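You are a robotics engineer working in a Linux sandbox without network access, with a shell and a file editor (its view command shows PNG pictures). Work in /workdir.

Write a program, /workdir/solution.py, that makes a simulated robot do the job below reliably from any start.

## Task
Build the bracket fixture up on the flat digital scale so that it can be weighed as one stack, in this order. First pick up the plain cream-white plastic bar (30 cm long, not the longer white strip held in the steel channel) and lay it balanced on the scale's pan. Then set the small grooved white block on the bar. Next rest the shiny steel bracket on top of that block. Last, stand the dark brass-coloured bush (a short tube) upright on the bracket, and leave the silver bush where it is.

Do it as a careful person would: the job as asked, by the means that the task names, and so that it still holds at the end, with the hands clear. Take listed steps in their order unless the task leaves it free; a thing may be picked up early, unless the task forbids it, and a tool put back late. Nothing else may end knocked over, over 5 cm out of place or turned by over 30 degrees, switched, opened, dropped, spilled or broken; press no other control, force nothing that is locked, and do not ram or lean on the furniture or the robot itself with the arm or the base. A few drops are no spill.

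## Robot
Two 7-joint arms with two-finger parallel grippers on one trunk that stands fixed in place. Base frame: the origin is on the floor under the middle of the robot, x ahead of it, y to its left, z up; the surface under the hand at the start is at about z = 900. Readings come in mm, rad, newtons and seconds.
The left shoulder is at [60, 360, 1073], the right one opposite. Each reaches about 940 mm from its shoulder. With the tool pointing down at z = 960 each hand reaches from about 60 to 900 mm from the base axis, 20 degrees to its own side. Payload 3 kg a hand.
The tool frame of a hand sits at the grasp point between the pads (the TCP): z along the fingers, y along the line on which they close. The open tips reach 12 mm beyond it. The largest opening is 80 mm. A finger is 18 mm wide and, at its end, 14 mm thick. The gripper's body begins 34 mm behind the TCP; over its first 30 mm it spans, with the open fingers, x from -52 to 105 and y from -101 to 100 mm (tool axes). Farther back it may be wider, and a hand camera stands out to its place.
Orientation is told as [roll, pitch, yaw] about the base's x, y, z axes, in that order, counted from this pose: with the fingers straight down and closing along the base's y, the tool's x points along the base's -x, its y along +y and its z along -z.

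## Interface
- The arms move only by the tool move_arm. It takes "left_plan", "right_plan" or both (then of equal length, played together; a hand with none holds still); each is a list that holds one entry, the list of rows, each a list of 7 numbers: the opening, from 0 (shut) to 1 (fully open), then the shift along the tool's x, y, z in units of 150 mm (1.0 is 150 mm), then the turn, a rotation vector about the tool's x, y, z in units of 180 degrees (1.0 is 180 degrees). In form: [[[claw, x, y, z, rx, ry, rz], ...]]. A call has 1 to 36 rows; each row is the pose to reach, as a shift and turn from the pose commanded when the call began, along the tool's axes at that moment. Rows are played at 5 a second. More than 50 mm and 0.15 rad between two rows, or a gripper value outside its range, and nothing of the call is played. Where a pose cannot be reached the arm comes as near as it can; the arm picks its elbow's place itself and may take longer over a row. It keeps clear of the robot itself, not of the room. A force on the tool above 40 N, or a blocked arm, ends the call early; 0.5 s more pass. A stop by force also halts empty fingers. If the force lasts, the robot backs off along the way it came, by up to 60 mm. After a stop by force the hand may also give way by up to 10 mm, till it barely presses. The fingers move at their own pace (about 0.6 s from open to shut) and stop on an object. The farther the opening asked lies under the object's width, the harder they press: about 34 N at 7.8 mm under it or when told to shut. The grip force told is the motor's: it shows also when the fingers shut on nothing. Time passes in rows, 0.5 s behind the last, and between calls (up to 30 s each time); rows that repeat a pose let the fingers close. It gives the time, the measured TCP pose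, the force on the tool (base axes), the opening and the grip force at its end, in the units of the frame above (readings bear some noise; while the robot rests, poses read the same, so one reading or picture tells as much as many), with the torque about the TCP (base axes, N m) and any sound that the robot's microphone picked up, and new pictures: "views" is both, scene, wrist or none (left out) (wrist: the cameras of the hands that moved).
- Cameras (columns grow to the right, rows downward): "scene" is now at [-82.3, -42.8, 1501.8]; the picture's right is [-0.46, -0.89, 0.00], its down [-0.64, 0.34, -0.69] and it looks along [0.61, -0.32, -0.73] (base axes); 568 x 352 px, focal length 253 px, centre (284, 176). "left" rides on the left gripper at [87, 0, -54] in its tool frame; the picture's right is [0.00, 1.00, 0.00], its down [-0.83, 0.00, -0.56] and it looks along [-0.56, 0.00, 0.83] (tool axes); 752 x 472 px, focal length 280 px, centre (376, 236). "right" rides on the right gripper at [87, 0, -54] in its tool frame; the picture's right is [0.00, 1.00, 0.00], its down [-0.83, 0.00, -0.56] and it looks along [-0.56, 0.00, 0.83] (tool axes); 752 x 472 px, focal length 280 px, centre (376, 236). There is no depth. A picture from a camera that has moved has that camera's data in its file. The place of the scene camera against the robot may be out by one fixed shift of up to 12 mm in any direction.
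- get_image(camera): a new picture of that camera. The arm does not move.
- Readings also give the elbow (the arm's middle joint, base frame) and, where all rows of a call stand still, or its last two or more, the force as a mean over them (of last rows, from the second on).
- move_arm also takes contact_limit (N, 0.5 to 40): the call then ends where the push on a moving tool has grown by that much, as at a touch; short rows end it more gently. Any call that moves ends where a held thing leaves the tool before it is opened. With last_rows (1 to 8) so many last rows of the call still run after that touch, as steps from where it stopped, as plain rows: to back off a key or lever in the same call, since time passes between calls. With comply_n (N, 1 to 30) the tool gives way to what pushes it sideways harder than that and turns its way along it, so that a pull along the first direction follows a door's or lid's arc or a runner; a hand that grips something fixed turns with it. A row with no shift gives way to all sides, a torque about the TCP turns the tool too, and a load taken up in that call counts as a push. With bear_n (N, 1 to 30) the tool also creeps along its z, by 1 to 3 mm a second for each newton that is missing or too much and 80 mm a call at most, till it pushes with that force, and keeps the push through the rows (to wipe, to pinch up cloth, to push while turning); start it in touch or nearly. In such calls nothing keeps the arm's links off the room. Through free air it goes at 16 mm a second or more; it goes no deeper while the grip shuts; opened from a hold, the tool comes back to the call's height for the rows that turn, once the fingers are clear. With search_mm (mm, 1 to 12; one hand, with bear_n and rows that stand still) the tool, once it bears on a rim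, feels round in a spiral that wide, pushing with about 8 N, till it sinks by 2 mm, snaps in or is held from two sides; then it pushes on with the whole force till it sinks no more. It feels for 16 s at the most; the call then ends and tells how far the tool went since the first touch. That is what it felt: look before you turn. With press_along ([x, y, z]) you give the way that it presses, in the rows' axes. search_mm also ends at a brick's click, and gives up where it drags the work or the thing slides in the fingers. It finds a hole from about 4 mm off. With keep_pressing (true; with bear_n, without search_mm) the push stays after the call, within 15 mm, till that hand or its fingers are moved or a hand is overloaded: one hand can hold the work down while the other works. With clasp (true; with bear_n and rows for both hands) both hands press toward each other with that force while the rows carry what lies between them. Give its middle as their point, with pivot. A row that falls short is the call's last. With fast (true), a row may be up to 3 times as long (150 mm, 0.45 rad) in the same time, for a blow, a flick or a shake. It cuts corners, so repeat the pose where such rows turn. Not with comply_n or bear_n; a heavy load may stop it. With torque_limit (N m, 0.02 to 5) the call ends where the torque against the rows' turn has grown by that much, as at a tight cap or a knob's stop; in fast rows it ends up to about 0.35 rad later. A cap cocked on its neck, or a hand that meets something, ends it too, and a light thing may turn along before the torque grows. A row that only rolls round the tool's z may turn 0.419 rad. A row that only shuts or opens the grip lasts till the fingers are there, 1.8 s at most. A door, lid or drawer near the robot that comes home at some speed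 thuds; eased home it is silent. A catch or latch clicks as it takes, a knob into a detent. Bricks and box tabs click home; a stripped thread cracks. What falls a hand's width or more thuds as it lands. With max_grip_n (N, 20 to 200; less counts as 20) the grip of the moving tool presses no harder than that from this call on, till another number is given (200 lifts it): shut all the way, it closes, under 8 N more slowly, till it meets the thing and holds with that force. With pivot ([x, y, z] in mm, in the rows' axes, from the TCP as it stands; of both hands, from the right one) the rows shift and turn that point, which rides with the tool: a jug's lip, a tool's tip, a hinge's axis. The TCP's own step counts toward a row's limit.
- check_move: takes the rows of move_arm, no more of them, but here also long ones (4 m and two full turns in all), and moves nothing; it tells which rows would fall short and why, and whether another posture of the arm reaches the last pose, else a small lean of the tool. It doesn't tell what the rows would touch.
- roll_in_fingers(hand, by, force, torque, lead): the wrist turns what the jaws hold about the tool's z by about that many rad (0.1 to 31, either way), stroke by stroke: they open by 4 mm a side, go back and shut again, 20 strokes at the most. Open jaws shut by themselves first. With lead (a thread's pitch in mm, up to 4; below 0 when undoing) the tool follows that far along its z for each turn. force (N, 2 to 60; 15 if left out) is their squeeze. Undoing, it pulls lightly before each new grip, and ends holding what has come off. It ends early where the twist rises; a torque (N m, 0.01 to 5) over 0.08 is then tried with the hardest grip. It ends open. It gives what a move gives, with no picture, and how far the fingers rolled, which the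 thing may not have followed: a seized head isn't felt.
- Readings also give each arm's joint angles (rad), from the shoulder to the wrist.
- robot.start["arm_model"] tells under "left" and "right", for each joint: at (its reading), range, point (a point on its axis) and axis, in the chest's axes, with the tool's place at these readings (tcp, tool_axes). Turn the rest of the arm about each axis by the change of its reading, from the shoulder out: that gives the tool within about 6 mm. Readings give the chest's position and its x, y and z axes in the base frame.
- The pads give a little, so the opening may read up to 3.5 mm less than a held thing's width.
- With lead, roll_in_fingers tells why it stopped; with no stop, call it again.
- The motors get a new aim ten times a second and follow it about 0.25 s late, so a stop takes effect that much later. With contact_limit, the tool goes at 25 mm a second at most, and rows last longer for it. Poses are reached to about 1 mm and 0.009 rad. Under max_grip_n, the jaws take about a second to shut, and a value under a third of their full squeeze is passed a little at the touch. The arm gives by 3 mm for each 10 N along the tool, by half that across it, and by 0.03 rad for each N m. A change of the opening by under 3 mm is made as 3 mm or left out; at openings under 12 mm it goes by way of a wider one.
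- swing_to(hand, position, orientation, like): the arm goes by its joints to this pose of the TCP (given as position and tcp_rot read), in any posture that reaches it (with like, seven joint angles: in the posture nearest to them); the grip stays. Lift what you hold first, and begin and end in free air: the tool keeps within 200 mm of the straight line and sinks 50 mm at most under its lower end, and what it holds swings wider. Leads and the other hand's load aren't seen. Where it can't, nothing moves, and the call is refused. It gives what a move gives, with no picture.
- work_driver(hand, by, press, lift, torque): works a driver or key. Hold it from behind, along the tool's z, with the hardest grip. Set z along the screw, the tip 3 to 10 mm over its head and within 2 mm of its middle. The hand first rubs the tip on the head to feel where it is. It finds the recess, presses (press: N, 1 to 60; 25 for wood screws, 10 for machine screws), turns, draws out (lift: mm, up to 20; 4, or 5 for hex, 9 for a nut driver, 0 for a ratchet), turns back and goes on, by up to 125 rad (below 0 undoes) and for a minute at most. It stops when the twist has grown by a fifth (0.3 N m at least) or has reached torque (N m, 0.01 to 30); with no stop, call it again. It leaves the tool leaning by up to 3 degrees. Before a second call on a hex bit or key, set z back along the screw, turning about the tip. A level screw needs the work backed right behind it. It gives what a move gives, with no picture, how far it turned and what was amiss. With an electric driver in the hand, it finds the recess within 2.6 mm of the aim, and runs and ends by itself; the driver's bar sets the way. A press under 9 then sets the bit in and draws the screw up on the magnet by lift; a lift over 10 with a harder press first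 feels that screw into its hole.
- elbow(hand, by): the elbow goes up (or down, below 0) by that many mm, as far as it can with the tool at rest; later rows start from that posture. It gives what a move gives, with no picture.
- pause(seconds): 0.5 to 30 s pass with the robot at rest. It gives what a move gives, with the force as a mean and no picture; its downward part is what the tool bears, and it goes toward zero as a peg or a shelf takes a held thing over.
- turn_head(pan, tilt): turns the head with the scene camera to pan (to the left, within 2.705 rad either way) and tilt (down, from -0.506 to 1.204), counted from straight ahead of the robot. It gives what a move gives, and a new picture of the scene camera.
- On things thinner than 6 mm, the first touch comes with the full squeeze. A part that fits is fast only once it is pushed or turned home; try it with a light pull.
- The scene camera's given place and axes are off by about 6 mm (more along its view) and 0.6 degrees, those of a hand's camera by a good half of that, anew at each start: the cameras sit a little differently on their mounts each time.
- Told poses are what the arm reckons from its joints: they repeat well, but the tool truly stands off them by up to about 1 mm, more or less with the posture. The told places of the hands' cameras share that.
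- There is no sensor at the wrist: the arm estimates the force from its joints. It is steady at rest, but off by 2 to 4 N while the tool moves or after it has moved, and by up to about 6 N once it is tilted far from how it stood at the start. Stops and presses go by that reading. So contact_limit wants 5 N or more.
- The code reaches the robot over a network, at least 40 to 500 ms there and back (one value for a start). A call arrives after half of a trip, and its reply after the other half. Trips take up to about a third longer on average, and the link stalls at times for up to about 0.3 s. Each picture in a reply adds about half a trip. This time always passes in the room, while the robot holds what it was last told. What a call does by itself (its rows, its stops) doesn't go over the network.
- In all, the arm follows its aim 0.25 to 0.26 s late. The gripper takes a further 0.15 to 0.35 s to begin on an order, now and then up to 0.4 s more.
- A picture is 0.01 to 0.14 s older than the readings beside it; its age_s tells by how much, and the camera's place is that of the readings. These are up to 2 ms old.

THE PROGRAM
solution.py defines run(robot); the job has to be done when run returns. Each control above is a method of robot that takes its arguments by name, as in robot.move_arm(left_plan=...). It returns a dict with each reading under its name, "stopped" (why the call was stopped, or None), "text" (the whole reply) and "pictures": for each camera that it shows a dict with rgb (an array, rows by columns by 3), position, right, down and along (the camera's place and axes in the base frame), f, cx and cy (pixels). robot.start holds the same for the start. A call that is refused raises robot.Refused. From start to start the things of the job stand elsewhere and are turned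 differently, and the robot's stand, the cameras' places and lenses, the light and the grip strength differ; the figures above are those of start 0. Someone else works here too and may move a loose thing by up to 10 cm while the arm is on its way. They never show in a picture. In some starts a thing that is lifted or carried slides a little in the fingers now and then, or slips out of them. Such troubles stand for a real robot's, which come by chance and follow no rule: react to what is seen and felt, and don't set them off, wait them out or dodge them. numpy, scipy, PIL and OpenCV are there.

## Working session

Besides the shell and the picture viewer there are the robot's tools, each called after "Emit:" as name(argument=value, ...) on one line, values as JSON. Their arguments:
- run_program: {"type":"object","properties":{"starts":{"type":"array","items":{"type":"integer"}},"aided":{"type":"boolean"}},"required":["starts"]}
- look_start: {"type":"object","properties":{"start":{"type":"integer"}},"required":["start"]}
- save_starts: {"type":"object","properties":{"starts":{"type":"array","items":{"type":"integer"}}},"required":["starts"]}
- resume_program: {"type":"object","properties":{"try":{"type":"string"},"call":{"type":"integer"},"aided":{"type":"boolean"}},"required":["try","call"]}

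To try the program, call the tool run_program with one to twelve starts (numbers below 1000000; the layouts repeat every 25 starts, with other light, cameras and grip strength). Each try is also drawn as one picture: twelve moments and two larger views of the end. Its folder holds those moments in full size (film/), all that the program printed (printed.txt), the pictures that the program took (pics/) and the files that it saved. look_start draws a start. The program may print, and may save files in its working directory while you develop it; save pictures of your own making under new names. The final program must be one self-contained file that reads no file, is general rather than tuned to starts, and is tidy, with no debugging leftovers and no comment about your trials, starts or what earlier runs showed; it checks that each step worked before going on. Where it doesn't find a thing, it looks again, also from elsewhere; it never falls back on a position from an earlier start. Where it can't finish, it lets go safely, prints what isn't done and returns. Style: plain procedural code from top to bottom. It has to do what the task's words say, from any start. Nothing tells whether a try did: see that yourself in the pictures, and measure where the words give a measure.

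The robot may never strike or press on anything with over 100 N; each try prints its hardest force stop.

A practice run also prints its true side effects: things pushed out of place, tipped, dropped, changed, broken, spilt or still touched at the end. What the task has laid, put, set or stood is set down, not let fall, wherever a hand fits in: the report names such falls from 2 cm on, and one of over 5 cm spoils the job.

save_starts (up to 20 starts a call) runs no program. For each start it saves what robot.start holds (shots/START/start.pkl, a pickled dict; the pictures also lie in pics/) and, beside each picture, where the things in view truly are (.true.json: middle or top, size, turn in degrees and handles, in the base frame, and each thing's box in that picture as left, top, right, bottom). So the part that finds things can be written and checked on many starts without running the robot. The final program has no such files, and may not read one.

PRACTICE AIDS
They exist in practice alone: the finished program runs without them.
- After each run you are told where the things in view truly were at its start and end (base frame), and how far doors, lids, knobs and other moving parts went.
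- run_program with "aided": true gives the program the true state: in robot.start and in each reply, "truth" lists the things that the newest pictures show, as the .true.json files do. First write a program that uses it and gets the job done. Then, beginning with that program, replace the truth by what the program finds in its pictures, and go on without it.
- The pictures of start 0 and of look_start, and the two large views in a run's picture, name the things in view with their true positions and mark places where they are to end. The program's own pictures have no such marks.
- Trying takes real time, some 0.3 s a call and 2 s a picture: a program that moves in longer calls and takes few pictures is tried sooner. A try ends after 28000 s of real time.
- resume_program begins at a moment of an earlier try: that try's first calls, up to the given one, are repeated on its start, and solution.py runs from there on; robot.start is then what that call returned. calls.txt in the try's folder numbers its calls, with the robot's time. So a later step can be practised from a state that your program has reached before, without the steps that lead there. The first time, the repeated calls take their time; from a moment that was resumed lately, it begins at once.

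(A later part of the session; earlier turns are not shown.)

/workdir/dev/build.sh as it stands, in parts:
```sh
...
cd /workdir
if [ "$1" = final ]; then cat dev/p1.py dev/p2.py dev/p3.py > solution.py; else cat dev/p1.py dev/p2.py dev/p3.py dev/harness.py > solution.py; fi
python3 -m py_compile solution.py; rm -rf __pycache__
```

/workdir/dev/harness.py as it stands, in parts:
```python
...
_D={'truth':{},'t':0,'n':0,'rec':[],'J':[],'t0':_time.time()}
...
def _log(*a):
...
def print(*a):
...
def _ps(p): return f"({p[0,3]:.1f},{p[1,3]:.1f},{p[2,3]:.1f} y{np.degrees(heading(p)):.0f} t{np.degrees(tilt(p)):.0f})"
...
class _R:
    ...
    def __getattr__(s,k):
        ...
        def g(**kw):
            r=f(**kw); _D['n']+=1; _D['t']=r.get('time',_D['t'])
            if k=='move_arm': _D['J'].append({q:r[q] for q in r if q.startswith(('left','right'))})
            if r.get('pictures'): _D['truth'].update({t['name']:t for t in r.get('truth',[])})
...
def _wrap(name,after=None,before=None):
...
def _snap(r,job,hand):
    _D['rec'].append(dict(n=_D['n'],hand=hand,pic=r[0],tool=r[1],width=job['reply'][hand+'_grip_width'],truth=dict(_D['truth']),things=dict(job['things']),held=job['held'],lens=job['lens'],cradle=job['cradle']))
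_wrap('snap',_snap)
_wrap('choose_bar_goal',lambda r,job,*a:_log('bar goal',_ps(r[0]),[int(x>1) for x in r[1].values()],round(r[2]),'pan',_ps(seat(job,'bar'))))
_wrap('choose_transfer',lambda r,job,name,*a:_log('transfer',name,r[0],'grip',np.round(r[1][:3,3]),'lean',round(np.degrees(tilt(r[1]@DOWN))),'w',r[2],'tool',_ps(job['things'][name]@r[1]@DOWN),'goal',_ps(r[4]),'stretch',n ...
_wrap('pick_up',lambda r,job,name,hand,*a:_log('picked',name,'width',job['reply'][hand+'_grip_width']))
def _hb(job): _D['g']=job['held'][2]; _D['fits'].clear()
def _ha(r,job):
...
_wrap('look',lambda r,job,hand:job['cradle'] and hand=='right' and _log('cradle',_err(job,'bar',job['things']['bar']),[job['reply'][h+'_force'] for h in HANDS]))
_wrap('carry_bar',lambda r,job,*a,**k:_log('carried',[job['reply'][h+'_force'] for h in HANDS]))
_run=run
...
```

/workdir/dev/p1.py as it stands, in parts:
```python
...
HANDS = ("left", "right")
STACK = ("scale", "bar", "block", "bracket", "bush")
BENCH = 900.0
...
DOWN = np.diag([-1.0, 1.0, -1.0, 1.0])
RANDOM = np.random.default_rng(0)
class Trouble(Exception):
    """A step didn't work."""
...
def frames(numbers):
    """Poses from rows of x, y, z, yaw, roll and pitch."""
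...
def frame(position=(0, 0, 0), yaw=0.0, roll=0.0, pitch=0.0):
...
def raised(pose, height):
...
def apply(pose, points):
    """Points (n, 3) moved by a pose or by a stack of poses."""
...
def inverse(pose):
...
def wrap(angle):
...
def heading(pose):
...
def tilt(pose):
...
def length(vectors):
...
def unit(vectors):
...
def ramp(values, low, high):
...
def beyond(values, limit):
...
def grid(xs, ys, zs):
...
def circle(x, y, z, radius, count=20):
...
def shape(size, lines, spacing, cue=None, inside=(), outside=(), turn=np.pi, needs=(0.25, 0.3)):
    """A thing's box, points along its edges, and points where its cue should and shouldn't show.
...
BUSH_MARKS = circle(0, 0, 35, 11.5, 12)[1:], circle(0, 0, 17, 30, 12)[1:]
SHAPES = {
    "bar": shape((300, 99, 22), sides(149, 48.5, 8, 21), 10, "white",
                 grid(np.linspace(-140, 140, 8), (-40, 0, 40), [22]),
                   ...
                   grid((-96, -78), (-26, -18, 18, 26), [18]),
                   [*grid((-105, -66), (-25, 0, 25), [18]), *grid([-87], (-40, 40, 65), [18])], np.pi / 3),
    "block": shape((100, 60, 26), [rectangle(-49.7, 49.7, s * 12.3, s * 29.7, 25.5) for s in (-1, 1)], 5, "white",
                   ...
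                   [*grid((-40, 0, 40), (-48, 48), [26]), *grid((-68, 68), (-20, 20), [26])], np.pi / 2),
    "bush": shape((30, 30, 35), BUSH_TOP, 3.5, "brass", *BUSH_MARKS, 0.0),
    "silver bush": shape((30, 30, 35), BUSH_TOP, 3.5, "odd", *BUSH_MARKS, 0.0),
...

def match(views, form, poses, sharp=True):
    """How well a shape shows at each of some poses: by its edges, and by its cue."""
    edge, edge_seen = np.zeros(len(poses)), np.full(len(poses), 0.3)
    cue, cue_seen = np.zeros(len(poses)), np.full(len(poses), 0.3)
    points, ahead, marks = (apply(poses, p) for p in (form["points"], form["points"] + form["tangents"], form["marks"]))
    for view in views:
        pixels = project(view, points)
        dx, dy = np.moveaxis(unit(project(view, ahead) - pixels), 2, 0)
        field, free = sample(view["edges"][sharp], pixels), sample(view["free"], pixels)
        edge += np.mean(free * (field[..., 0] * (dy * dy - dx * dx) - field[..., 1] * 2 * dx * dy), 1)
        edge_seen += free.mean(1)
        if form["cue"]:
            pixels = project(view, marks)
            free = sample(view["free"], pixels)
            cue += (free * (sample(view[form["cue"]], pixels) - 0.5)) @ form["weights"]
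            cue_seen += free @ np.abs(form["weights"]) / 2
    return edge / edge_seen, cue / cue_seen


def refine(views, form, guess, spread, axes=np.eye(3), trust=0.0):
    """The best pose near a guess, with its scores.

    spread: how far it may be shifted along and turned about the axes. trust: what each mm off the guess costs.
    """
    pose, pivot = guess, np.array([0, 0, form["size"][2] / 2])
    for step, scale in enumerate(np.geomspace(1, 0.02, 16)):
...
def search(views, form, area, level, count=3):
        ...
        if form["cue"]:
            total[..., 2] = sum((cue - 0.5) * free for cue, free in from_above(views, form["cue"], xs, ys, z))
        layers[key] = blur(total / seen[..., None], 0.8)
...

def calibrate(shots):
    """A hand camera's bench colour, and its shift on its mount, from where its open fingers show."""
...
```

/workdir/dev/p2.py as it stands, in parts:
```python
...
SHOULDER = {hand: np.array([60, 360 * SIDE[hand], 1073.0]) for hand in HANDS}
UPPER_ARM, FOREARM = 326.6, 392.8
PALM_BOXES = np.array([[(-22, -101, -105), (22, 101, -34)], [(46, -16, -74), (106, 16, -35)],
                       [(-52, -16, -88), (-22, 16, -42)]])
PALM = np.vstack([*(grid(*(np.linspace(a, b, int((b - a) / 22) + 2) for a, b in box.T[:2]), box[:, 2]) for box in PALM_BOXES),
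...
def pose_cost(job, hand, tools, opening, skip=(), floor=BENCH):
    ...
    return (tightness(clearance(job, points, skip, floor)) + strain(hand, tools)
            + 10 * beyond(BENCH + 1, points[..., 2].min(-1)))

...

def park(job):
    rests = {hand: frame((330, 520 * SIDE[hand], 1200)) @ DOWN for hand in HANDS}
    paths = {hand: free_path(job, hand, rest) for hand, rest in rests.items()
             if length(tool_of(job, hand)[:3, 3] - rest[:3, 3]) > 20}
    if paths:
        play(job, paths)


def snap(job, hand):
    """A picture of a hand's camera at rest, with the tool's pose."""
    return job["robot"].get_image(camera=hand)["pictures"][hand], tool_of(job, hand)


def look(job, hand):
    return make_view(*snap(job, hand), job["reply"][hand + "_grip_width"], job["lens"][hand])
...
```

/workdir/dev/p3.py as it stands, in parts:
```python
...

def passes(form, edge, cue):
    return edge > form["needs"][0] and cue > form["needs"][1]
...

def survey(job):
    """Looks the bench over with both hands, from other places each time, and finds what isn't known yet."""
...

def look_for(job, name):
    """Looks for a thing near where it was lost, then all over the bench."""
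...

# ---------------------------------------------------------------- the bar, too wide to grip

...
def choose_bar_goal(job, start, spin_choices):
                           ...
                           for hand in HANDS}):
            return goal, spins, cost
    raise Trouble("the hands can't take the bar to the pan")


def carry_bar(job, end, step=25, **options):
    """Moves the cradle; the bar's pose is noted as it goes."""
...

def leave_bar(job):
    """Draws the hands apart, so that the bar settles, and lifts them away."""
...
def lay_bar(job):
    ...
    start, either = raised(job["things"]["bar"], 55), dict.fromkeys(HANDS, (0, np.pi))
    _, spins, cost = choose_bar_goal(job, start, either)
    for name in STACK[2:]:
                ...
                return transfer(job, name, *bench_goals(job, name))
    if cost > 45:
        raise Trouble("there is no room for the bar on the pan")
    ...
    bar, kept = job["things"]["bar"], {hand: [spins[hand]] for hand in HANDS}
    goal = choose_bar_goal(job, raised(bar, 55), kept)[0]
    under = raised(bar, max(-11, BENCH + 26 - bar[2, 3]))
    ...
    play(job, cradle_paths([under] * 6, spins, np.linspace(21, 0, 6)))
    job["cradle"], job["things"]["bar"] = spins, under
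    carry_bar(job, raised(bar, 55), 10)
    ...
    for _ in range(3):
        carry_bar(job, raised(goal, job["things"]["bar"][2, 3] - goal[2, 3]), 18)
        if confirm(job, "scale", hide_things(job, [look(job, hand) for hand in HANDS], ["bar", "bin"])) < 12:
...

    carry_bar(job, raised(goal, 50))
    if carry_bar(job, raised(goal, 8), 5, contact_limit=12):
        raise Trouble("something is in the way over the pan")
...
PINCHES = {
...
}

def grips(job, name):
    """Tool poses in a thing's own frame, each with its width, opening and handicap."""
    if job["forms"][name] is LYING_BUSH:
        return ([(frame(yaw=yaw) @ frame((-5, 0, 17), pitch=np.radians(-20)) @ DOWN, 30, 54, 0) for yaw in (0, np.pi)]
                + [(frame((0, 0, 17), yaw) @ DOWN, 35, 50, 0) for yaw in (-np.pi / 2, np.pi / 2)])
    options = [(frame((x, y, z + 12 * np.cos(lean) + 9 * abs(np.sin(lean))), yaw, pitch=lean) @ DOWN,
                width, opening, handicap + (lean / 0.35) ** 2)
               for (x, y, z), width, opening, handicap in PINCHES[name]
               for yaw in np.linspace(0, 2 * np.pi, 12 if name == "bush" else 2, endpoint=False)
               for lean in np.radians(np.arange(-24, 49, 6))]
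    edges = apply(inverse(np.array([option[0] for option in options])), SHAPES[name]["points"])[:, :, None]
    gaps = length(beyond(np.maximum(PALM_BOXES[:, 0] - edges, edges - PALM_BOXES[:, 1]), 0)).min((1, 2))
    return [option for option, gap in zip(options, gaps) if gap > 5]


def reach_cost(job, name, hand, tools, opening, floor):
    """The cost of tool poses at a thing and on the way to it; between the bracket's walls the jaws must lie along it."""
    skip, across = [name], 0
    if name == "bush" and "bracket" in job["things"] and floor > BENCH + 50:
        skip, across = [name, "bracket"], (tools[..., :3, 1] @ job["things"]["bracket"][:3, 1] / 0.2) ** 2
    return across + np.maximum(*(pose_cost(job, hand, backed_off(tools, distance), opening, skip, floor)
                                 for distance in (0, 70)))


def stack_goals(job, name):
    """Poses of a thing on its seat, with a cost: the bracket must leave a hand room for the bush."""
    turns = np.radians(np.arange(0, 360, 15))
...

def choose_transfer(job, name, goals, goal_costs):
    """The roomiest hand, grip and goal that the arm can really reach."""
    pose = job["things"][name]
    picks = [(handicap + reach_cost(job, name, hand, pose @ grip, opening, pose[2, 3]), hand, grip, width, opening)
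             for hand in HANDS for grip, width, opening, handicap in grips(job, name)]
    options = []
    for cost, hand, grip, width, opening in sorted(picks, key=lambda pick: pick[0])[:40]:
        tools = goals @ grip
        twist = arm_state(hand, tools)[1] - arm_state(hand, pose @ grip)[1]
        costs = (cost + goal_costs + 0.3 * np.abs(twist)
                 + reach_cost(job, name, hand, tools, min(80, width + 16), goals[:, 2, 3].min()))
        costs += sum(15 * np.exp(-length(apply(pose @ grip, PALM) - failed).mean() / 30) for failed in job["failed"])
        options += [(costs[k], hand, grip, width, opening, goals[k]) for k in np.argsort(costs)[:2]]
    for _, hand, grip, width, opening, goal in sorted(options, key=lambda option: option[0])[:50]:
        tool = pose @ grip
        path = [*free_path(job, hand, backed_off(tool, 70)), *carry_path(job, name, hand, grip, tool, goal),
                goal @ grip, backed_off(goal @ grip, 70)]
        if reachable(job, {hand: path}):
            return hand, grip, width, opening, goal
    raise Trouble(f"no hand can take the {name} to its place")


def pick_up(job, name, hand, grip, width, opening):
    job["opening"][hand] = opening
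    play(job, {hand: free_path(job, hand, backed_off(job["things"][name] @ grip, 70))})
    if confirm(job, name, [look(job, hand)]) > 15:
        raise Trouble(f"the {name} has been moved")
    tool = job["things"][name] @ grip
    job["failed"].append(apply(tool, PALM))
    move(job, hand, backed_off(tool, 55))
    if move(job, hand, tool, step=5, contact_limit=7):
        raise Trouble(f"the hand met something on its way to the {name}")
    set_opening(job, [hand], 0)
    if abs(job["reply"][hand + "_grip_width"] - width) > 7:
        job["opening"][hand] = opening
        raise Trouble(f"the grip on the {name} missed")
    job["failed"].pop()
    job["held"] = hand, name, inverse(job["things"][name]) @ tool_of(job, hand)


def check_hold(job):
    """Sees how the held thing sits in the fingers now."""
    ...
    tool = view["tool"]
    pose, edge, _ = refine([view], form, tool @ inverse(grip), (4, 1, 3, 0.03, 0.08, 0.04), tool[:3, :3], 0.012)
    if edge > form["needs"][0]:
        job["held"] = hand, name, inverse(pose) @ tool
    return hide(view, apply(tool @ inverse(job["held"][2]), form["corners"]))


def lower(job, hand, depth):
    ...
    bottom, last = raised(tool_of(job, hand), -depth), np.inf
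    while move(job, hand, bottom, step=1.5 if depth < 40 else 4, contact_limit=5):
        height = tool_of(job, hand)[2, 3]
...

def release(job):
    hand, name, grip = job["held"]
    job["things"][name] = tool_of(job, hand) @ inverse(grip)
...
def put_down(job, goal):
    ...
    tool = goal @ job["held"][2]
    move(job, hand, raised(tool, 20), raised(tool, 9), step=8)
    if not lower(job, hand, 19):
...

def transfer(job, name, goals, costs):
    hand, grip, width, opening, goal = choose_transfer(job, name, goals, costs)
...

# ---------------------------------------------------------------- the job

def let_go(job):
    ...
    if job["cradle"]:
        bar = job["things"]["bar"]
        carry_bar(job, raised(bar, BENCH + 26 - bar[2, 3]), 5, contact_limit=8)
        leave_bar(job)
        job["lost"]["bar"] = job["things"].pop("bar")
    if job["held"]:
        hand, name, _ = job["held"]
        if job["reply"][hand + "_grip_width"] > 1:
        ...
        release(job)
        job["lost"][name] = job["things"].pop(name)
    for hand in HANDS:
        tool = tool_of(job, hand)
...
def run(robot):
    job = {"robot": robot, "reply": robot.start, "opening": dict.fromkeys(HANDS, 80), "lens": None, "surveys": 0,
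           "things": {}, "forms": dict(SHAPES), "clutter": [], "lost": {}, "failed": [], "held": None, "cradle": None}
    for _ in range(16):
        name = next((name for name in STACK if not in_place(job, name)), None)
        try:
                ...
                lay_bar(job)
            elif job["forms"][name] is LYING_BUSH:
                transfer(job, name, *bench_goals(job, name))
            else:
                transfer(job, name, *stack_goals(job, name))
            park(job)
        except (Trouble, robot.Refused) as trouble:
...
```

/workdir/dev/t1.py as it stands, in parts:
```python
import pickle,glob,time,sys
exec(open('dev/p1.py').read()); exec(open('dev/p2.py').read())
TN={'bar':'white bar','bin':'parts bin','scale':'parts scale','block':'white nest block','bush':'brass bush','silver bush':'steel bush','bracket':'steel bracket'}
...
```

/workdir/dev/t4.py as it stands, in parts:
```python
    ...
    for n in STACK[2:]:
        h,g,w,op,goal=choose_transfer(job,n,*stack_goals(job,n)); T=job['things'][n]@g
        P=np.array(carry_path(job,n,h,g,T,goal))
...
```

```bash
cd /workdir && python3 - <<'E'
p=open('dev/p1.py').read()
old=p[p.index('def match('):p.index('def refine(')]
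new='''def match(views, form, poses, sharp=True):
    """How well a shape shows at each of some poses: by its edges, and by its cue."""
    points, ahead, marks = (apply(poses, p) for p in (form["points"], form["points"] + form["tangents"], form["marks"]))
    edge, edge_seen = np.zeros(len(poses)), np.zeros(points.shape[:2])
    cue, cue_seen = np.zeros((2, len(poses), 2))
    within_and_without = beyond(np.outer(form["weights"], (1, -1)), 0)
    for view in views:
        pixels = project(view, points)
        free = sample(view["free"], pixels)
        if not free.any():
            continue
        dx, dy = np.moveaxis(unit(project(view, ahead) - pixels), 2, 0)
        field = sample(view["edges"][sharp], pixels)
        edge += np.mean(free * (field[..., 0] * (dy * dy - dx * dx) - field[..., 1] * 2 * dx * dy), 1)
        edge_seen += free
        if form["cue"]:
            pixels = project(view, marks)
            free = sample(view["free"], pixels)
            cue += (free * sample(view[form["cue"]], pixels)) @ within_and_without
            cue_seen += free @ within_and_without
    covered = ramp(np.minimum(edge_seen, 1).mean(1), 0.15, 0.45)
    return covered * edge / (edge_seen.mean(1) + 0.3), (cue / (cue_seen + 0.3)) @ (1, -1)


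'''
p=p.replace(old,new)
p=p.replace('sum((cue - 0.5) * free for cue, free in','sum(cue * free for cue, free in')
p=p.replace('''*grid([-87], (-40, 40, 65), [18])], np.pi / 3),''','''*grid([-87], (-40, 40, 65), [18])], np.pi / 3, (0.3, -1)),''')
p=p.replace('''"brass", *BUSH_MARKS, 0.0),''','''"brass", *BUSH_MARKS, 0.0, (0.25, 0.18)),''')
p=p.replace('''def calibrate(shots):''','''def leaning_fit(views, form, guess):
    """The best pose near a level guess for a thing that may lean any way, with its scores."""
    middle = frame((0, 0, form["size"][2] / 2))
    changes = RANDOM.uniform(-1, 1, (1500, 6)) * (14, 14, 20, 0.2, 1.1, 0.7)
    poses = guess @ middle @ frames(changes) @ inverse(middle)
    poses = poses[apply(poses, form["points"])[..., 2].min(1) > BENCH - 5]
    edge, cue = match(views, form, poses, sharp=False)
    fits = [refine(views, form, pose, (4, 4, 4, 0.1, 0.1, 0.1)) for pose in poses[np.argsort(-edge - 0.4 * cue)[:4]]]
    return max(fits, key=lambda fit: fit[1] + 0.4 * fit[2])


def calibrate(shots):''')
open('dev/p1.py','w').write(p)

p=open('dev/p2.py').read()
p=p.replace('10 * beyond(BENCH + 1, points','10 * beyond(floor + 1, points')
old=p[p.index('def park('):p.index('def snap(')]
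new='''def park(job):
    """Takes the hands aside, and sets right an elbow that has wandered."""
    rests = {hand: frame((330, 520 * SIDE[hand], 1200)) for hand in HANDS}
    paths = {hand: free_path(job, hand, rest @ DOWN) for hand, rest in rests.items()
             if length(tool_of(job, hand)[:3, 3] - rest[:3, 3]) > 20}
    if paths:
        play(job, paths)
    for hand, rest in rests.items():
        if abs(job["reply"][hand + "_joint angles"][2]) > 0.25:
            job["reply"] = job["robot"].swing_to(hand=hand, position=rest[:3, 3].tolist(), orientation=[0, 0, 0],
                                                 like=EASY_POSTURE)


'''
p=p.replace(old,new).replace('UPPER_ARM, FOREARM = 326.6, 392.8\n','UPPER_ARM, FOREARM = 326.6, 392.8\nEASY_POSTURE = [-0.5, -0.8, 0.0, 2.4, 0.0, 1.6, -0.5]\n')
open('dev/p2.py','w').write(p)

p=open('dev/p3.py').read()
old=p[p.index('def passes('):p.index('def survey(')]
new='''def stands_level(job, name):
    return job["forms"][name] is SHAPES[name] and tilt(job["things"][name]) < 0.12


def level_guesses(job, name, form, views, area):
    for level, bearer in resting_places(job, name):
        within = area
        if bearer:
            low, high = corners(job, bearer).min(0), corners(job, bearer).max(0)
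            within = (max(area[0], low[0]), min(area[1], high[0]), max(area[2], low[1]), min(area[3], high[1]))
        if min(within[1] - within[0], within[3] - within[2]) > 10:
            yield from (guess for guess in search(views, form, within, level)
                        if not bearer or beside_thing(job, bearer, guess[None, :3, 3])[0] < 0)


def find(job, name, views, area, guesses=()):
    """Notes where a thing is within an area, and returns whether the views show it.

    A thing that has been lost may lie or lean; it takes three views to tell how it leans.
    """
    upset, guesses = name in job["lost"], list(guesses)
    for form in [SHAPES[name]] + [LYING_BUSH] * (upset and name == "bush"):
        guesses += [(guess, form) for guess in level_guesses(job, name, form, views, area)]
    fits = [(*refine(views, form, guess, (3, 3, 0, 0, 0, 0.04 if form["turn"] else 0)), form, 0) for guess, form in guesses]
    if upset and name in ("block", "bracket") and len(views) > 2:
        form = SHAPES[name]
        fits += [(*leaning_fit(views, form, guess @ frame(yaw=yaw)), form, 0.06)
                 for level in (BENCH + 20, BENCH + 58) for guess in search(views, form, area, level, 2)
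                 for yaw in np.arange(0, 2 * form["turn"] - 0.1, np.pi)]
    white_on_white = name == "block" and in_place(job, "bar")
    fits = [(edge + 0.4 * cue - doubt, pose, form) for pose, edge, cue, form, doubt in fits
            if edge - doubt > form["needs"][0] and cue > form["needs"][1] - 0.3 * white_on_white]
    if fits:
        _, job["things"][name], job["forms"][name] = max(fits, key=lambda fit: fit[0])
    return bool(fits)


def around(pose, radius):
    x, y = pose[:2, 3]
    return x - radius, x + radius, y - radius, y + radius


def lose(job, name):
    job["lost"][name] = job["things"].pop(name)


def confirm(job, name, views):
    """Finds a thing again near its last known place, and returns by how much it is out of that place."""
    before, form = job["things"][name], job["forms"][name]
    if not find(job, name, views, around(before, 130), [(before, form)] * (0.12 < tilt(before) < 1.2)):
        lose(job, name)
        raise Trouble(f"the {name} isn't where it was")
    if job["forms"][name] is not form:
        return np.inf
    turn = wrap(heading(job["things"][name]) - heading(before))
    if form["turn"] == 0 or (form["turn"] == np.pi / 2 and abs(turn) > np.pi / 2):
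        job["things"][name] = job["things"][name] @ frame(yaw=np.pi if form["turn"] else -turn)
    return length(corners(job, name) - apply(before, form["corners"])).max()


'''
p=p.replace(old,new)

old=p[p.index('def look_for('):p.index('# ---------------------------------------------------------------- the bar, too')]
new='''def look_closely(job, name, last):
    """Looks for a thing round a place, and sees whether its fall has shifted the stack."""
    views = close_views(job, last[:3, 3])
    found = find(job, name, views, around(last, 220))
    top = [other for other in STACK if other != name and in_place(job, other)][-1:]
    for other in top:
        pose, edge, _ = refine(hide_things(job, views, [name]), SHAPES[other], job["things"][other], (5, 5, 0, 0, 0, 0.08))
        if edge > 0.3:
            job["things"][other] = pose
    return found


def look_for(job, name):
    """Looks for a thing near where it was lost and, if that fails or keeps misleading, all over the bench."""
    job["searches"] += 1
    if name in job["lost"] and job["searches"] % 4 and look_closely(job, name, job["lost"][name]):
        return
    survey(job)
    if name not in job["things"]:
        raise Trouble(f"the {name} isn't to be seen")
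    if name in job["lost"]:
        look_closely(job, name, job["things"][name])


'''
p=p.replace(old,new)

# bar
old=p[p.index('def carry_bar('):p.index('def leave_bar(')]
new='''def carry_bar(job, end, step=18, **options):
    """Moves the cradle; the bar's pose is noted as it goes."""
    try:
        return play(job, cradle_paths(bar_path(job["things"]["bar"], end, step), job["cradle"]), **options)
    finally:
        left, right = (tool_of(job, hand) @ inverse(cradle(np.eye(4), hand, job["cradle"][hand])) for hand in HANDS)
        job["things"]["bar"] = frame((left[:3, 3] + right[:3, 3]) / 2, heading(left))


def carry_bar_over(job, place, height):
    carry_bar(job, raised(place, height - place[2, 3]))


'''
p=p.replace(old,new)
old=p[p.index('    _, spins, cost = choose_bar_goal(job, start, either)'):p.index('    if cost > 45')]
new='''    plan = choose_bar_goal(job, start, either)
    if make_room(job, "bar", plan, lambda trial: choose_bar_goal(trial, start, either)):
        return
    spins = plan["spins"]
'''
p=p.replace(old,new).replace('    if cost > 45','    if plan["cost"] > 45')
p=p.replace('            return goal, spins, cost\n','            return {"goal": goal, "spins": spins, "cost": cost}\n')
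p=p.replace('kept)[0]','kept)["goal"]')
p=p.replace('''job["cradle"], job["things"]["bar"] = spins, under''','''job["cradle"], job["things"]["bar"], job["bar's rest"] = spins, under, bar''')
p=p.replace('> -1:','> -0.5:')
p=p.replace('''        carry_bar(job, raised(goal, job["things"]["bar"][2, 3] - goal[2, 3]), 18)''','''        carry_bar_over(job, goal, bar[2, 3] + 55)''')
p=p.replace('''    carry_bar(job, raised(goal, 50))
''','''    carry_bar(job, raised(goal, 50), 25)
''')

old=p[p.index('def grips('):p.index('def reach_cost(')]
new='''def grips(job, name):
    """For each pinch: its width and opening, then tool poses in the thing's frame as they come and once they
    hold, and their handicaps. The jaws may come askew to a thing that leans sideways, and right it as they shut."""
    if job["forms"][name] is LYING_BUSH:
        for width, tools in ((30, [frame(yaw=yaw) @ frame((-5, 0, 17), pitch=-0.35) for yaw in (0, np.pi)]),
                             (35, [frame((0, 0, 17), yaw) for yaw in (-np.pi / 2, np.pi / 2)])):
            yield width, width + 20, tools @ DOWN, tools @ DOWN, np.zeros(2)
        return
    pose, level = job["things"][name], stands_level(job, name)
    skews = [0] if level else np.linspace(0, np.clip(-np.arcsin(pose[2, 1]), -0.5, 0.5), 4)
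    yaws = np.linspace(0, 2 * np.pi, 12 if name == "bush" else 2, endpoint=False)
    for (x, y, z), width, opening, handicap in PINCHES[name]:
        middle = frame((x, y, 15))
        for skew in skews:
            yaw, lean, higher = grid(yaws, np.radians(np.arange(-24, 49, 6)), [0] if level else (0, 5, 10)).T
            heights = z + higher + 12 * np.cos(lean) + 9 * np.abs(np.sin(lean))
            holds = frames(np.column_stack(np.broadcast_arrays(x, y, heights, yaw, 0, lean))) @ DOWN
            comes = middle @ frame(roll=skew) @ inverse(middle) @ holds
            edges = apply(inverse(comes), SHAPES[name]["points"])[:, :, None]
            fit = length(beyond(np.maximum(PALM_BOXES[:, 0] - edges, edges - PALM_BOXES[:, 1]), 0)).min((1, 2)) > 5
            handicaps = handicap + 4 * (lean ** 2 + tilt(pose @ comes @ DOWN) ** 2) + 15 * skew ** 2 + higher / 3
            if fit.any():
                yield width, opening, comes[fit], holds[fit], handicaps[fit]


'''
p=p.replace(old,new)

old=p[p.index('def choose_transfer('):p.index('def check_hold(')]
new='''def choose_transfer(job, name, goals, goal_costs):
    """The roomiest hand, grip and goal that the arm can really reach."""
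    pose, picks, plans = job["things"][name], [], []
    for width, opening, comes, holds, handicaps in grips(job, name):
        for hand in HANDS:
            costs = handicaps + reach_cost(job, name, hand, pose @ comes, opening, corners(job, name)[:, 2].min())
            costs += sum(15 * np.exp(-length(apply(pose @ comes, PALM) - failed).mean(1) / 30) for failed in job["failed"])
            picks += [{"cost": cost, "hand": hand, "come": come, "hold": hold, "width": width, "opening": opening}
                      for cost, come, hold in zip(costs, comes, holds)]
    floor = apply(goals, job["forms"][name]["corners"])[..., 2].min()
    for pick in sorted(picks, key=lambda pick: pick["cost"])[:60]:
        hand, tools = pick["hand"], goals @ pick["hold"]
        twist = arm_state(hand, tools)[1] - arm_state(hand, pose @ pick["come"])[1]
        costs = (pick["cost"] + goal_costs + 0.3 * np.abs(twist)
                 + reach_cost(job, name, hand, tools, min(80, pick["width"] + 16), floor))
        plans += [{**pick, "cost": costs[k], "goal": goals[k]} for k in np.argsort(costs)[:2]]
    for plan in sorted(plans, key=lambda plan: plan["cost"])[:50]:
        hand, first, last = plan["hand"], pose @ plan["come"], plan["goal"] @ plan["hold"]
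        if reachable(job, {hand: [*free_path(job, hand, backed_off(first, 70)),
                                  *carry_path(job, name, hand, plan["hold"], first, plan["goal"]), last, backed_off(last, 70)]}):
            return plan
    raise Trouble(f"no hand can take the {name} to its place")


def pick_up(job, name, plan):
    hand = plan["hand"]
    job["opening"][hand] = plan["opening"]
    job["failed"].append(apply(job["things"][name] @ plan["come"], PALM))
    play(job, {hand: free_path(job, hand, backed_off(job["things"][name] @ plan["come"], 70))})
    if confirm(job, name, [look(job, hand)]) > 15:
        raise Trouble(f"the {name} has been moved")
    tool = job["things"][name] @ plan["come"]
    move(job, hand, backed_off(tool, 55))
    if move(job, hand, tool, step=5, contact_limit=7):
        raise Trouble(f"the hand met something on its way to the {name}")
    set_opening(job, [hand], 0)
    width = job["reply"][hand + "_grip_width"]
    if width < 1 or (abs(width - plan["width"]) > 7 and stands_level(job, name)):
        job["opening"][hand] = plan["opening"]
        raise Trouble(f"the grip on the {name} missed")
    job["failed"].pop()
    job["held"] = hand, name, plan["hold"]


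'''
p=p.replace(old,new)
p=p.replace('tool[:3, :3], 0.012)','tool[:3, :3], 0.018)').replace('''    return hide(view, apply(tool @ inverse(job["held"][2]), form["corners"]))
''','')
old=p[p.index('    move(job, hand, raised(tool, 20), raised(tool, 9)'):p.index('    release(job)\n    set_opening(job, [hand], 80)')]
new='''    move(job, hand, raised(tool, 20), step=8)
    if not lower(job, hand, 32):
        raise Trouble(f"nothing bears the {name}")
'''
p=p.replace(old,new)
p=p.replace('step=1.5 if depth < 40 else 4, contact_limit=5','step=2 if depth < 40 else 4, contact_limit=6')
old=p[p.index('def transfer('):p.index('# ---------------------------------------------------------------- the job')]
new='''def set_aside(job, name):
    plan = choose_transfer(job, name, *bench_goals(job, name))
    pick_up(job, name, plan)
    put_down(job, plan["goal"])


def make_room(job, name, plan, replan):
    """Sets aside a thing that is due later, if the plan for this one is much better without it there."""
    for other in STACK[STACK.index(name) + 1:]:
        if plan["cost"] > 11 and other in job["things"]:
            rest = {key: pose for key, pose in job["things"].items() if key != other}
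            if replan({**job, "things": rest})["cost"] < plan["cost"] - 9:
                set_aside(job, other)
                return True
    return False


def stack_up(job, name):
    plan = choose_transfer(job, name, *stack_goals(job, name))
    if not make_room(job, name, plan, lambda trial: choose_transfer(trial, name, *stack_goals(trial, name))):
        pick_up(job, name, plan)
        put_down(job, plan["goal"])


'''
p=p.replace(old,new)
old=p[p.index('        bar = job["things"]["bar"]\n        carry_bar(job, raised(bar, BENCH'):p.index('    if job["held"]:\n        hand, name, _')]
new='''        rest = job["bar's rest"]
        carry_bar_over(job, job["things"]["bar"], rest[2, 3] + 55)
        carry_bar_over(job, rest, rest[2, 3] + 55)
        carry_bar(job, raised(rest, 8), 5, contact_limit=12)
        leave_bar(job)
        lose(job, "bar")
'''
p=p.replace(old,new).replace('''        job["lost"][name] = job["things"].pop(name)
    for hand''','''        lose(job, name)
    for hand''')
p=p.replace('''            elif job["forms"][name] is LYING_BUSH:
                transfer(job, name, *bench_goals(job, name))
            else:
                transfer(job, name, *stack_goals(job, name))
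''','''            elif stands_level(job, name):
                stack_up(job, name)
            else:
                set_aside(job, name)
''').replace('"surveys": 0,','"surveys": 0, "searches": 0,').replace('range(16):\n        name = next','range(24):\n        name = next')
open('dev/p3.py','w').write(p)

h=open('dev/harness.py').read()
import re
a=h.index("_wrap('choose_bar_goal'"); b=h.index("def _hb(job)")
h=h[:a]+'''_wrap('choose_bar_goal',lambda r,job,*a:_log('bar goal',_ps(r['goal']),[int(x>1) for x in r['spins'].values()],round(r['cost']),'pan',_ps(seat(job,'bar'))))
def _tr(r,job,name,*a):
    T=job['things'][name]@r['come']; h=r['hand']
    _log('transfer',name,h,'cost',round(r['cost']),'grip',np.round(r['hold'][:3,3]),'lean',round(np.degrees(tilt(r['hold']@DOWN))),'skew',round(np.degrees(tilt(inverse(r['come'])@r['hold']))),'tool',_ps(T@DOWN),'goal',_ps(r['goal']),'s',round(arm_state(h,T)[0]),'clear',round(clearance(job,outline(h,T,hand_points(r['opening'])),[name],corners(job,name)[:,2].min())))
_wrap('choose_transfer',_tr)
'''+h[b:]
h=h.replace("_wrap('carry_bar',lambda r,job,*a,**k:_log('carried',[job['reply'][h+'_force'] for h in HANDS]))","_wrap('carry_bar',lambda r,job,*a,**k:_log('carried',round(sum(job['reply'][h+'_force'][2] for h in HANDS),1)))")
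h=h.replace("if k=='move_arm': _D['J']","if k in('move_arm','swing_to'): _D['J']").replace("cradle=job['cradle']))","cradle=job['cradle'],forms={k:v is LYING_BUSH for k,v in job['forms'].items()},lost=dict(job['lost']),clutter=job['clutter'] if len(_D['rec'])==8 else None))")
open('dev/harness.py','w').write(h)
E
cat > dev/lg.sh <<'E'
#!/bin/sh
# usage: lg.sh run [skip lines] [width]
tail -n +${2:-9} /workdir/runs/$1/log.txt | grep -v -E "parked|as much as was asked|carried|other fits|leave bar|PRINT Trying again: stopped|check:|cradle  err" | sed -E 's/ \| .*//; s/ :: \([^)]*\)//; s/np.float64//g; s/; the commanded pose is now the measured one//; s/([0-9])\.[0-9]([], )])/\1\2/g; s/^\[([0-9]+) [0-9]+s\]/\1/; s/ +/ /g; s/stopped in //; s/the held thing left the tool/SLIP/' | cut -c1-${3:-150}
E
cat > dev/t7.py <<'E'
# re-run find on recorded pictures: t7.py RUN name n1 n2 ... [lost]
import pickle,sys,time
for f in ('p1','p2','p3'): exec(open(f'dev/{f}.py').read())
TN={'bar':'white bar','bin':'parts bin','scale':'parts scale','block':'white nest block','bush':'brass bush','silver bush':'steel bush','bracket':'steel bracket'}
def ps(p): return f"({p[0,3]:.0f},{p[1,3]:.0f},{p[2,3]:.0f} y{np.degrees(heading(p)):.0f} r{np.degrees(np.arcsin(p[2,1])):.0f} p{np.degrees(np.arcsin(p[2,0])):.0f})"
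FITS=[]; _refine=refine
def refine(*a,**k):
    r=_refine(*a,**k); FITS.append((r,a[1])); return r
def best(n=4):
    F=sorted(FITS,key=lambda f:-f[0][1]-.4*f[0][2]); out=[]
    for (p,e,c),form in F:
        if all(length(p[:3,3]-q[:3,3])>5 for q,_ in out): out.append((p,f"{'L' if form is LYING_BUSH else ''}{ps(p)} {e:.2f}/{c:.2f}"))
    FITS.clear(); return ' | '.join(s for _,s in out[:n])
def views_of(R,ns):
    lens=next(r['lens'] for r in R if r['lens']); S=[r for r in R if r['n'] in ns]
    return S,[make_view(r['pic'],r['tool'],r['width'],lens[r['hand']]) for r in S]
def overlay(S,V,job,name,out='pics/a.png',half=110):
    ims=[]
    for r,v in zip(S,V):
        im=cv2.resize(r['pic']['rgb'],None,fx=2,fy=2,interpolation=cv2.INTER_CUBIC)
        if name in job['things']:
            for q in project(v,apply(job['things'][name],job['forms'][name]['points'])): cv2.circle(im,tuple(int(x) for x in np.round(q*2+.5)),1,(0,255,0),-1)
        c=project(v,np.array([S[-1]['truth'][TN[name]]['centre']],float))[0]*2
        ims.append(cv2.getRectSubPix(im,(4*half,3*half),tuple(map(float,c))))
    return np.hstack(ims)
if __name__=='__main__':
    R=pickle.load(open(f'runs/{sys.argv[1]}/rec.pkl','rb')); name=sys.argv[2]
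    S,V=views_of(R,[int(x) for x in sys.argv[3:]]); T=S[-1]['truth'][TN[name]]
    job={'things':{k:v for k,v in S[-1]['things'].items() if k!=name},'forms':dict(SHAPES),'lost':{name:1}}
    t0=time.time(); ok=find(job,name,V,around(frame(T['centre']),220))
    print(ok,ok and ps(job['things'][name]),'true',T['centre'],T['yaw'],T['tilt'],round(time.time()-t0),'s ::',best())
    cv2.imwrite('pics/a.png',overlay(S,V,job,name)[...,::-1])
E
python3 dev/rec.py 012_start15 | cut -c200-420
```

```text
'r'), (80, 'r'), (85, 'l'), (99, 'r'), (101, 'r'), (103, 'r'), (108, 'r'), (115, 'r'), (117, 'r'), (119, 'r'), (124, 'r'), (131, 'r'), (133, 'r'), (135, 'r'), (140, 'r'), (147, 'r'), (149, 'r'), (151, 'r'), (156, 'r')]
```

```bash
cd /workdir && python3 dev/t7.py 012_start2 bush 3 4 6 7 9 10 12 13;  python3 dev/t7.py 012_start2 bush 105 107 109; python3 dev/t7.py 012_start0 bush 3 4 6 7 9 10 12 13; python3 dev/t7.py 012_start15 bush 3 4 6 7 9 10 12 13; python3 dev/t7.py 012_start23 bush 3 4 6 7 9 10 12 13; python3 dev/t7.py 012_start15 block 99 101 103
```

```text
True (434,-7,900 y-0 r0 p0) true [435.0, -5.0, 917.0] 142.0 0 1 s :: (434,-7,900 y-0 r0 p0) 0.47/0.77 | L(329,127,900 y1 r0 p0) 0.35/0.00 | (334,144,900 y-0 r0 p0) 0.28/0.00 | (267,32,900 y-0 r0 p0) 0.05/0.58
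True (435,-8,900 y-0 r0 p0) true [435.0, -5.0, 917.0] 142.0 0 3 s :: (435,-8,900 y-0 r0 p0) 0.31/0.53 | L(458,40,940 y-22 r0 p0) 0.17/0.56 | (441,12,900 y-0 r0 p0) 0.15/0.60 | L(440,-1,900 y52 r0 p0) 0.15/0.61
True (862,-83,900 y-0 r0 p0) true [862.0, -84.0, 917.0] -173.0 0 1 s :: (862,-83,900 y-0 r0 p0) 0.51/0.28 | (691,16,900 y-0 r0 p0) 0.61/-0.00 | L(866,-87,900 y-41 r0 p0) 0.21/0.53 | L(851,-86,900 y-82 r0 p0) 0.13/0.53
True (790,100,900 y-0 r0 p0) true [789.0, 102.0, 917.0] -166.0 0 2 s :: (691,-5,900 y-0 r0 p0) 0.60/-0.01 | (790,100,900 y-0 r0 p0) 0.40/0.48 | L(779,98,900 y-78 r0 p0) 0.13/0.58 | (876,-34,900 y-0 r0 p0) 0.14/0.00
True (805,262,900 y-0 r0 p0) true [807.0, 262.0, 917.0] 167.0 0 2 s :: (690,169,900 y-0 r0 p0) 0.62/-0.00 | (805,262,900 y-0 r0 p0) 0.43/0.40 | L(798,257,900 y61 r0 p0) 0.21/0.65 | L(798,264,900 y-101 r0 p0) 0.15/0.55
True (616,-64,925 y-7 r-32 p-12) true [619.0, -56.0, 937.0] -16.0 35 3 s :: (616,-64,925 y-7 r-32 p-12) 0.57/0.70 | (614,-56,907 y-15 r-3 p-11) 0.42/0.68 | (616,-61,931 y-8 r-48 p-8) 0.37/0.73 | (612,-71,939 y10 r-27 p-27) 0.41/0.62
```

View /workdir/pics/a.png

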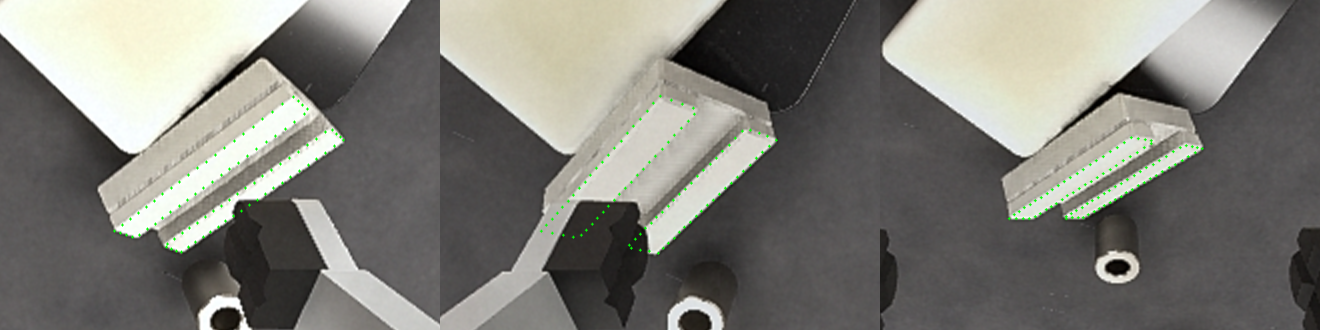

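```bash
cd /workdir && cat > dev/chaos.py <<'E'

# ==== CHAOS (dev only): lets things fall on the way, to exercise the recoveries
_CH={'block':3,'bracket':3,'bush':3}; _CR=np.random.default_rng()
_pd=put_down
def put_down(job,goal):
    hand,name,grip=job['held']
    if _CH[name]>0 and goal[2,3]>935 and tilt(goal)<.2:
        _CH[name]-=1
        P=np.array(carry_path(job,name,hand,grip,tool_of(job,hand),goal)); C=(P@inverse(grip))[:,:3,3]
        d=np.minimum(beside_thing(job,'bar',C),beside_thing(job,'scale',C)+10)
        ok=np.nonzero((d<(45 if name!='bush' else 200))&(d>(-15 if name=='block' else -45))&(np.arange(len(d))>1))[0]
        if len(ok):
            k=_CR.choice(ok); w=job['reply'][hand+'_grip_width']
            play(job,{hand:P[:k+1]}); set_opening(job,[hand],min(80,w+9)); job['reply'][hand+'_grip_width']=0
            _log('CHAOS drop',name,_ps(P[k]@inverse(grip)),'d',round(d[k]))
            move(job,hand,raised(tool_of(job,hand),40)); job['reply'][hand+'_grip_width']=0
            raise Trouble('chaos')
    return _pd(job,goal)
E
cat > dev/build.sh <<'E'
#!/bin/sh
cd /workdir
if [ "$1" = final ]; then cat dev/p1.py dev/p2.py dev/p3.py > solution.py
elif [ "$1" = chaos ]; then cat dev/p1.py dev/p2.py dev/p3.py dev/harness.py dev/chaos.py | sed 's/for _ in range(24):/for _ in range(40):/' > solution.py
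else cat dev/p1.py dev/p2.py dev/p3.py dev/harness.py > solution.py; fi
python3 -m py_compile solution.py; rm -rf __pycache__
E
sed -i "s/h,g,w,op,goal=choose_transfer(job,n,\*stack_goals(job,n)); T/pl=choose_transfer(job,n,*stack_goals(job,n)); h,g,w,op,goal=[pl[k] for k in ('hand','hold','width','opening','goal')]; T/; s/f\"\\\\n    {n} {h\[0\]} g/f\"\\\\n    {n} {h[0]} C{pl['cost']:.0f} g/" dev/t4.py
python3 dev/t4.py 0 9 15 | sed -E 's/ top[0-9]+//g; s/ n[0-9]+//g; s/ c200//g' | cut -c1-350; dev/build.sh; sed -n 103,106p runs/012_start15/calls.txt
```

```text
0: bar y172 sh[-8.  8.] [0, 1] rim41 l:c21 s354 t2.0 r:c11 s626 t-1.3  | block l C9 g[34.  0.] l30 s685 t-1.5 c15 -> (480,-68 y158) t-1.6 c25 smax685 | bracket r C1 g[16.  0.] l6 s588 t-0.5 c18 -> (480,-68 y142) t-2.0 c20 smax616 | bush r C6 g[0. 0.] l24 s685 t2.1 c15 -> (472,-62 y52) t-0.5 c50 smax686 2.6
9: bar y112 sh[0. 8.] [0, 0] rim65 l:c45 s314 t-0.2 r:c20 s478 t1.1  | block l C0 g[0. 0.] l-0 s403 t0.7 c93 -> (517,-12 y-68) t0.3 smax516 | bracket r C13 g[ 20. -31.] l-24 s710 t0.0 c50 -> (517,-12 y-113) t-0.1 c132 smax711 | bush r C0 g[0. 0.] l-0 s537 t1.5 c44 -> (513,-21 y37) t1.3 c151 smax549 2.8
15: bar y165 sh[-8.  0.] [0, 0] rim75 l:c12 s353 t1.8 r:c29 s601 t1.8  | block l C19 g[0. 0.] l-24 s713 t0.2 c6 -> (480,-94 y-15) t1.6 c81 smax715 | bracket r C0 g[16.  0.] l-0 s593 t-2.1 c33 -> (480,-94 y-45) t-2.1 c82 smax599 | bush l C1 g[0. 0.] l-12 s650 t0.3 c56 -> (487,-101 y105) t-0.8 c92 smax652 2.8
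103 248.8 s get_image
104 252.8 s move_arm
105 255.1 s check_move
106 260.4 s move_arm
```

Emit:
resume_program(try="012_start15", call=104, aided=true)

```text
start 15: the program ran to its end; ended at 777 s after 356 calls; force stops 0; side effects: none; picture: runs/013_start15/film.png
truly, at the start (base frame, mm): white bar middle [460.0, -350.0, 1036.0], turned -90.0 degrees; parts scale pan top [488.0, -94.0, 918.0], turned -90.0 degrees; white nest block middle [844.0, -17.0, 913.0], turned -52.0 degrees; steel bracket middle [733.0, -403.0, 917.0], turned -80.0 degrees; brass bush middle [789.0, 102.0, 917.0], turned -166.0 degrees; parts bin middle [470.0, -350.0, 962.0], turned -90.0 degrees; blue reset button middle [695.0, -605.0, 977.0], slid to -0.0 (shut 0.0, open 4.0); parts scale tare button middle [384.0, -149.0, 919.0], slid to -0.0 (shut 0.0, open 2.0); parts scale middle [470.0, -94.0, 909.0], turned -90.0 degrees; green push button middle [695.0, -653.0, 977.0], slid to -0.0 (shut 0.0, open 4.0); steel bush middle [690.0, -4.0, 917.0], turned -90.0 degrees; yellow weld button middle [695.0, -701.0, 977.0], slid to -0.0 (shut 0.0, open 4.0)
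truly, at the end (base frame, mm): white bar middle [479.0, -99.0, 929.0], turned -16.0 degrees; parts scale pan top [488.0, -94.0, 918.0], turned -90.0 degrees; white nest block middle [619.0, -56.0, 937.0], turned -16.0 degrees; steel bracket middle [733.0, -403.0, 917.0], turned -80.0 degrees; brass bush middle [789.0, 102.0, 917.0], turned -168.0 degrees; parts bin middle [470.0, -350.0, 962.0], turned -90.0 degrees; blue reset button middle [695.0, -605.0, 977.0], slid to -0.0 (shut 0.0, open 4.0); green push button middle [695.0, -653.0, 977.0], slid to -0.0 (shut 0.0, open 4.0)
truly, parts that move: blue reset button slides from 0 (shut) to 4 (open) mm: -0 at the start, -0 to -0 on the way, -0 at the end; parts scale tare button slides from 0 (shut) to 2 (open) mm: -0 at the start, -0 to -0 on the way, -0 at the end; green push button slides from 0 (shut) to 4 (open) mm: -0 at the start, -0 to -0 on the way, -0 at the end; yellow weld button slides from 0 (shut) to 4 (open) mm: -0 at the start, -0 to -0 on the way, -0 at the end; white teach button slides from 0 (shut) to 4 (open) mm: -0 at the start, -0 to -0 on the way, -0 at the end; red main switch turns from 0 (shut) to 90 (open) degrees: 90 at the start, 90 to 90 on the way, 90 at the end; red emergency stop button slides from 0 (shut) to 8 (open) mm: 0 at the start, 0 to 0 on the way, 0 at the end
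Trying again: the scale isn't to be seen
Trying again: the scale isn't to be seen
Trying again: the scale isn't to be seen
Trying again: the scale isn't to be seen
Trying again: the scale isn't to be seen
Trying again: the scale isn't to be seen
Trying again: the scale isn't to be seen
Trying again: the scale isn't to be seen
Trying again: the scale isn't to be seen
Trying again: the scale isn't to be seen
Trying again: the scale isn't to be seen
Trying again: the scale isn't to be seen
Trying again: the scale isn't to be seen
Trying again: the scale isn't to be seen
Trying again: the scale isn't to be seen
Trying again: the scale isn't to be seen
Trying again: the scale isn't to be seen
Trying again: the scale isn't to be seen
Trying again: the scale isn't to be seen
Trying again: the scale isn't to be seen
Trying again: the scale isn't to be seen
Trying again: the scale isn't to be seen
Trying again: the scale isn't to be seen
Trying again: the scale isn't to be seen
Not done: bar, block, bracket, bush
```

```bash
cd /workdir && cat > dev/pre.sh <<'E'
#!/bin/sh
# after build.sh: pre.sh x y  -> preloads the scale's place for resumed tests
cat >> /workdir/solution.py <<F

_sv=survey
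def survey(job):
    job['things'].setdefault('scale',frame(($1,$2,900))); _sv(job)
F
E
chmod +x dev/pre.sh; dev/build.sh; dev/pre.sh 470 -94
```

```text
(no output)
```

Emit:
resume_program(try="012_start15", call=104, aided=true)

```text
start 15: the program crashed; ended at 317 s after 22 calls; force stops 0; side effects: none; picture: runs/014_start15/film.png
truly, at the start (base frame, mm): white bar middle [460.0, -350.0, 1036.0], turned -90.0 degrees; parts scale pan top [488.0, -94.0, 918.0], turned -90.0 degrees; white nest block middle [844.0, -17.0, 913.0], turned -52.0 degrees; steel bracket middle [733.0, -403.0, 917.0], turned -80.0 degrees; brass bush middle [789.0, 102.0, 917.0], turned -166.0 degrees; parts bin middle [470.0, -350.0, 962.0], turned -90.0 degrees; blue reset button middle [695.0, -605.0, 977.0], slid to -0.0 (shut 0.0, open 4.0); parts scale tare button middle [384.0, -149.0, 919.0], slid to -0.0 (shut 0.0, open 2.0); parts scale middle [470.0, -94.0, 909.0], turned -90.0 degrees; green push button middle [695.0, -653.0, 977.0], slid to -0.0 (shut 0.0, open 4.0); steel bush middle [690.0, -4.0, 917.0], turned -90.0 degrees; yellow weld button middle [695.0, -701.0, 977.0], slid to -0.0 (shut 0.0, open 4.0)
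truly, at the end (base frame, mm): white bar middle [479.0, -99.0, 929.0], turned -16.0 degrees; parts scale pan top [488.0, -94.0, 918.0], turned -90.0 degrees; white nest block middle [619.0, -56.0, 937.0], turned -16.0 degrees; steel bracket middle [733.0, -403.0, 917.0], turned -80.0 degrees; brass bush middle [789.0, 102.0, 917.0], turned -168.0 degrees; steel bush middle [690.0, -4.0, 917.0], turned -90.0 degrees; parts scale middle [470.0, -94.0, 909.0], turned -90.0 degrees; parts scale tare button middle [384.0, -149.0, 919.0], slid to -0.0 (shut 0.0, open 2.0); parts bin middle [470.0, -350.0, 962.0], turned -90.0 degrees; steel parts dish middle [923.0, -325.0, 921.0], turned -90.0 degrees
truly, parts that move: blue reset button slides from 0 (shut) to 4 (open) mm: -0 at the start, -0 to -0 on the way, -0 at the end; parts scale tare button slides from 0 (shut) to 2 (open) mm: -0 at the start, -0 to -0 on the way, -0 at the end; green push button slides from 0 (shut) to 4 (open) mm: -0 at the start, -0 to -0 on the way, -0 at the end; yellow weld button slides from 0 (shut) to 4 (open) mm: -0 at the start, -0 to -0 on the way, -0 at the end
Traceback (most recent call last):
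  File "solution.py", line 1213, in run
    try: _run(_R(robot))
         ~~~~^^^^^^^^^^^
  File "solution.py", line 1134, in run
    stack_up(job, name)
    ~~~~~~~~^^^^^^^^^^^
  File "solution.py", line 1073, in stack_up
    pick_up(job, name, plan)
    ~~~~~~~^^^^^^^^^^^^^^^^^
  File "solution.py", line 996, in pick_up
    if confirm(job, name, [look(job, hand)]) > 15:
       ~~~~~~~^^^^^^^^^^^^^^^^^^^^^^^^^^^^^^
  File "solution.py", line 689, in confirm
    if not find(job, name, views, around(before, 130), [(before, form)] * (0.12 < tilt(before) < 1.2)):
                                                       ~~~~~~~~~~~~~~~~~^~~~~~~~~~~~~~~~~~~~~~~~~~~~~
TypeError: can't multiply sequence by non-int of type 'numpy.bool'
```

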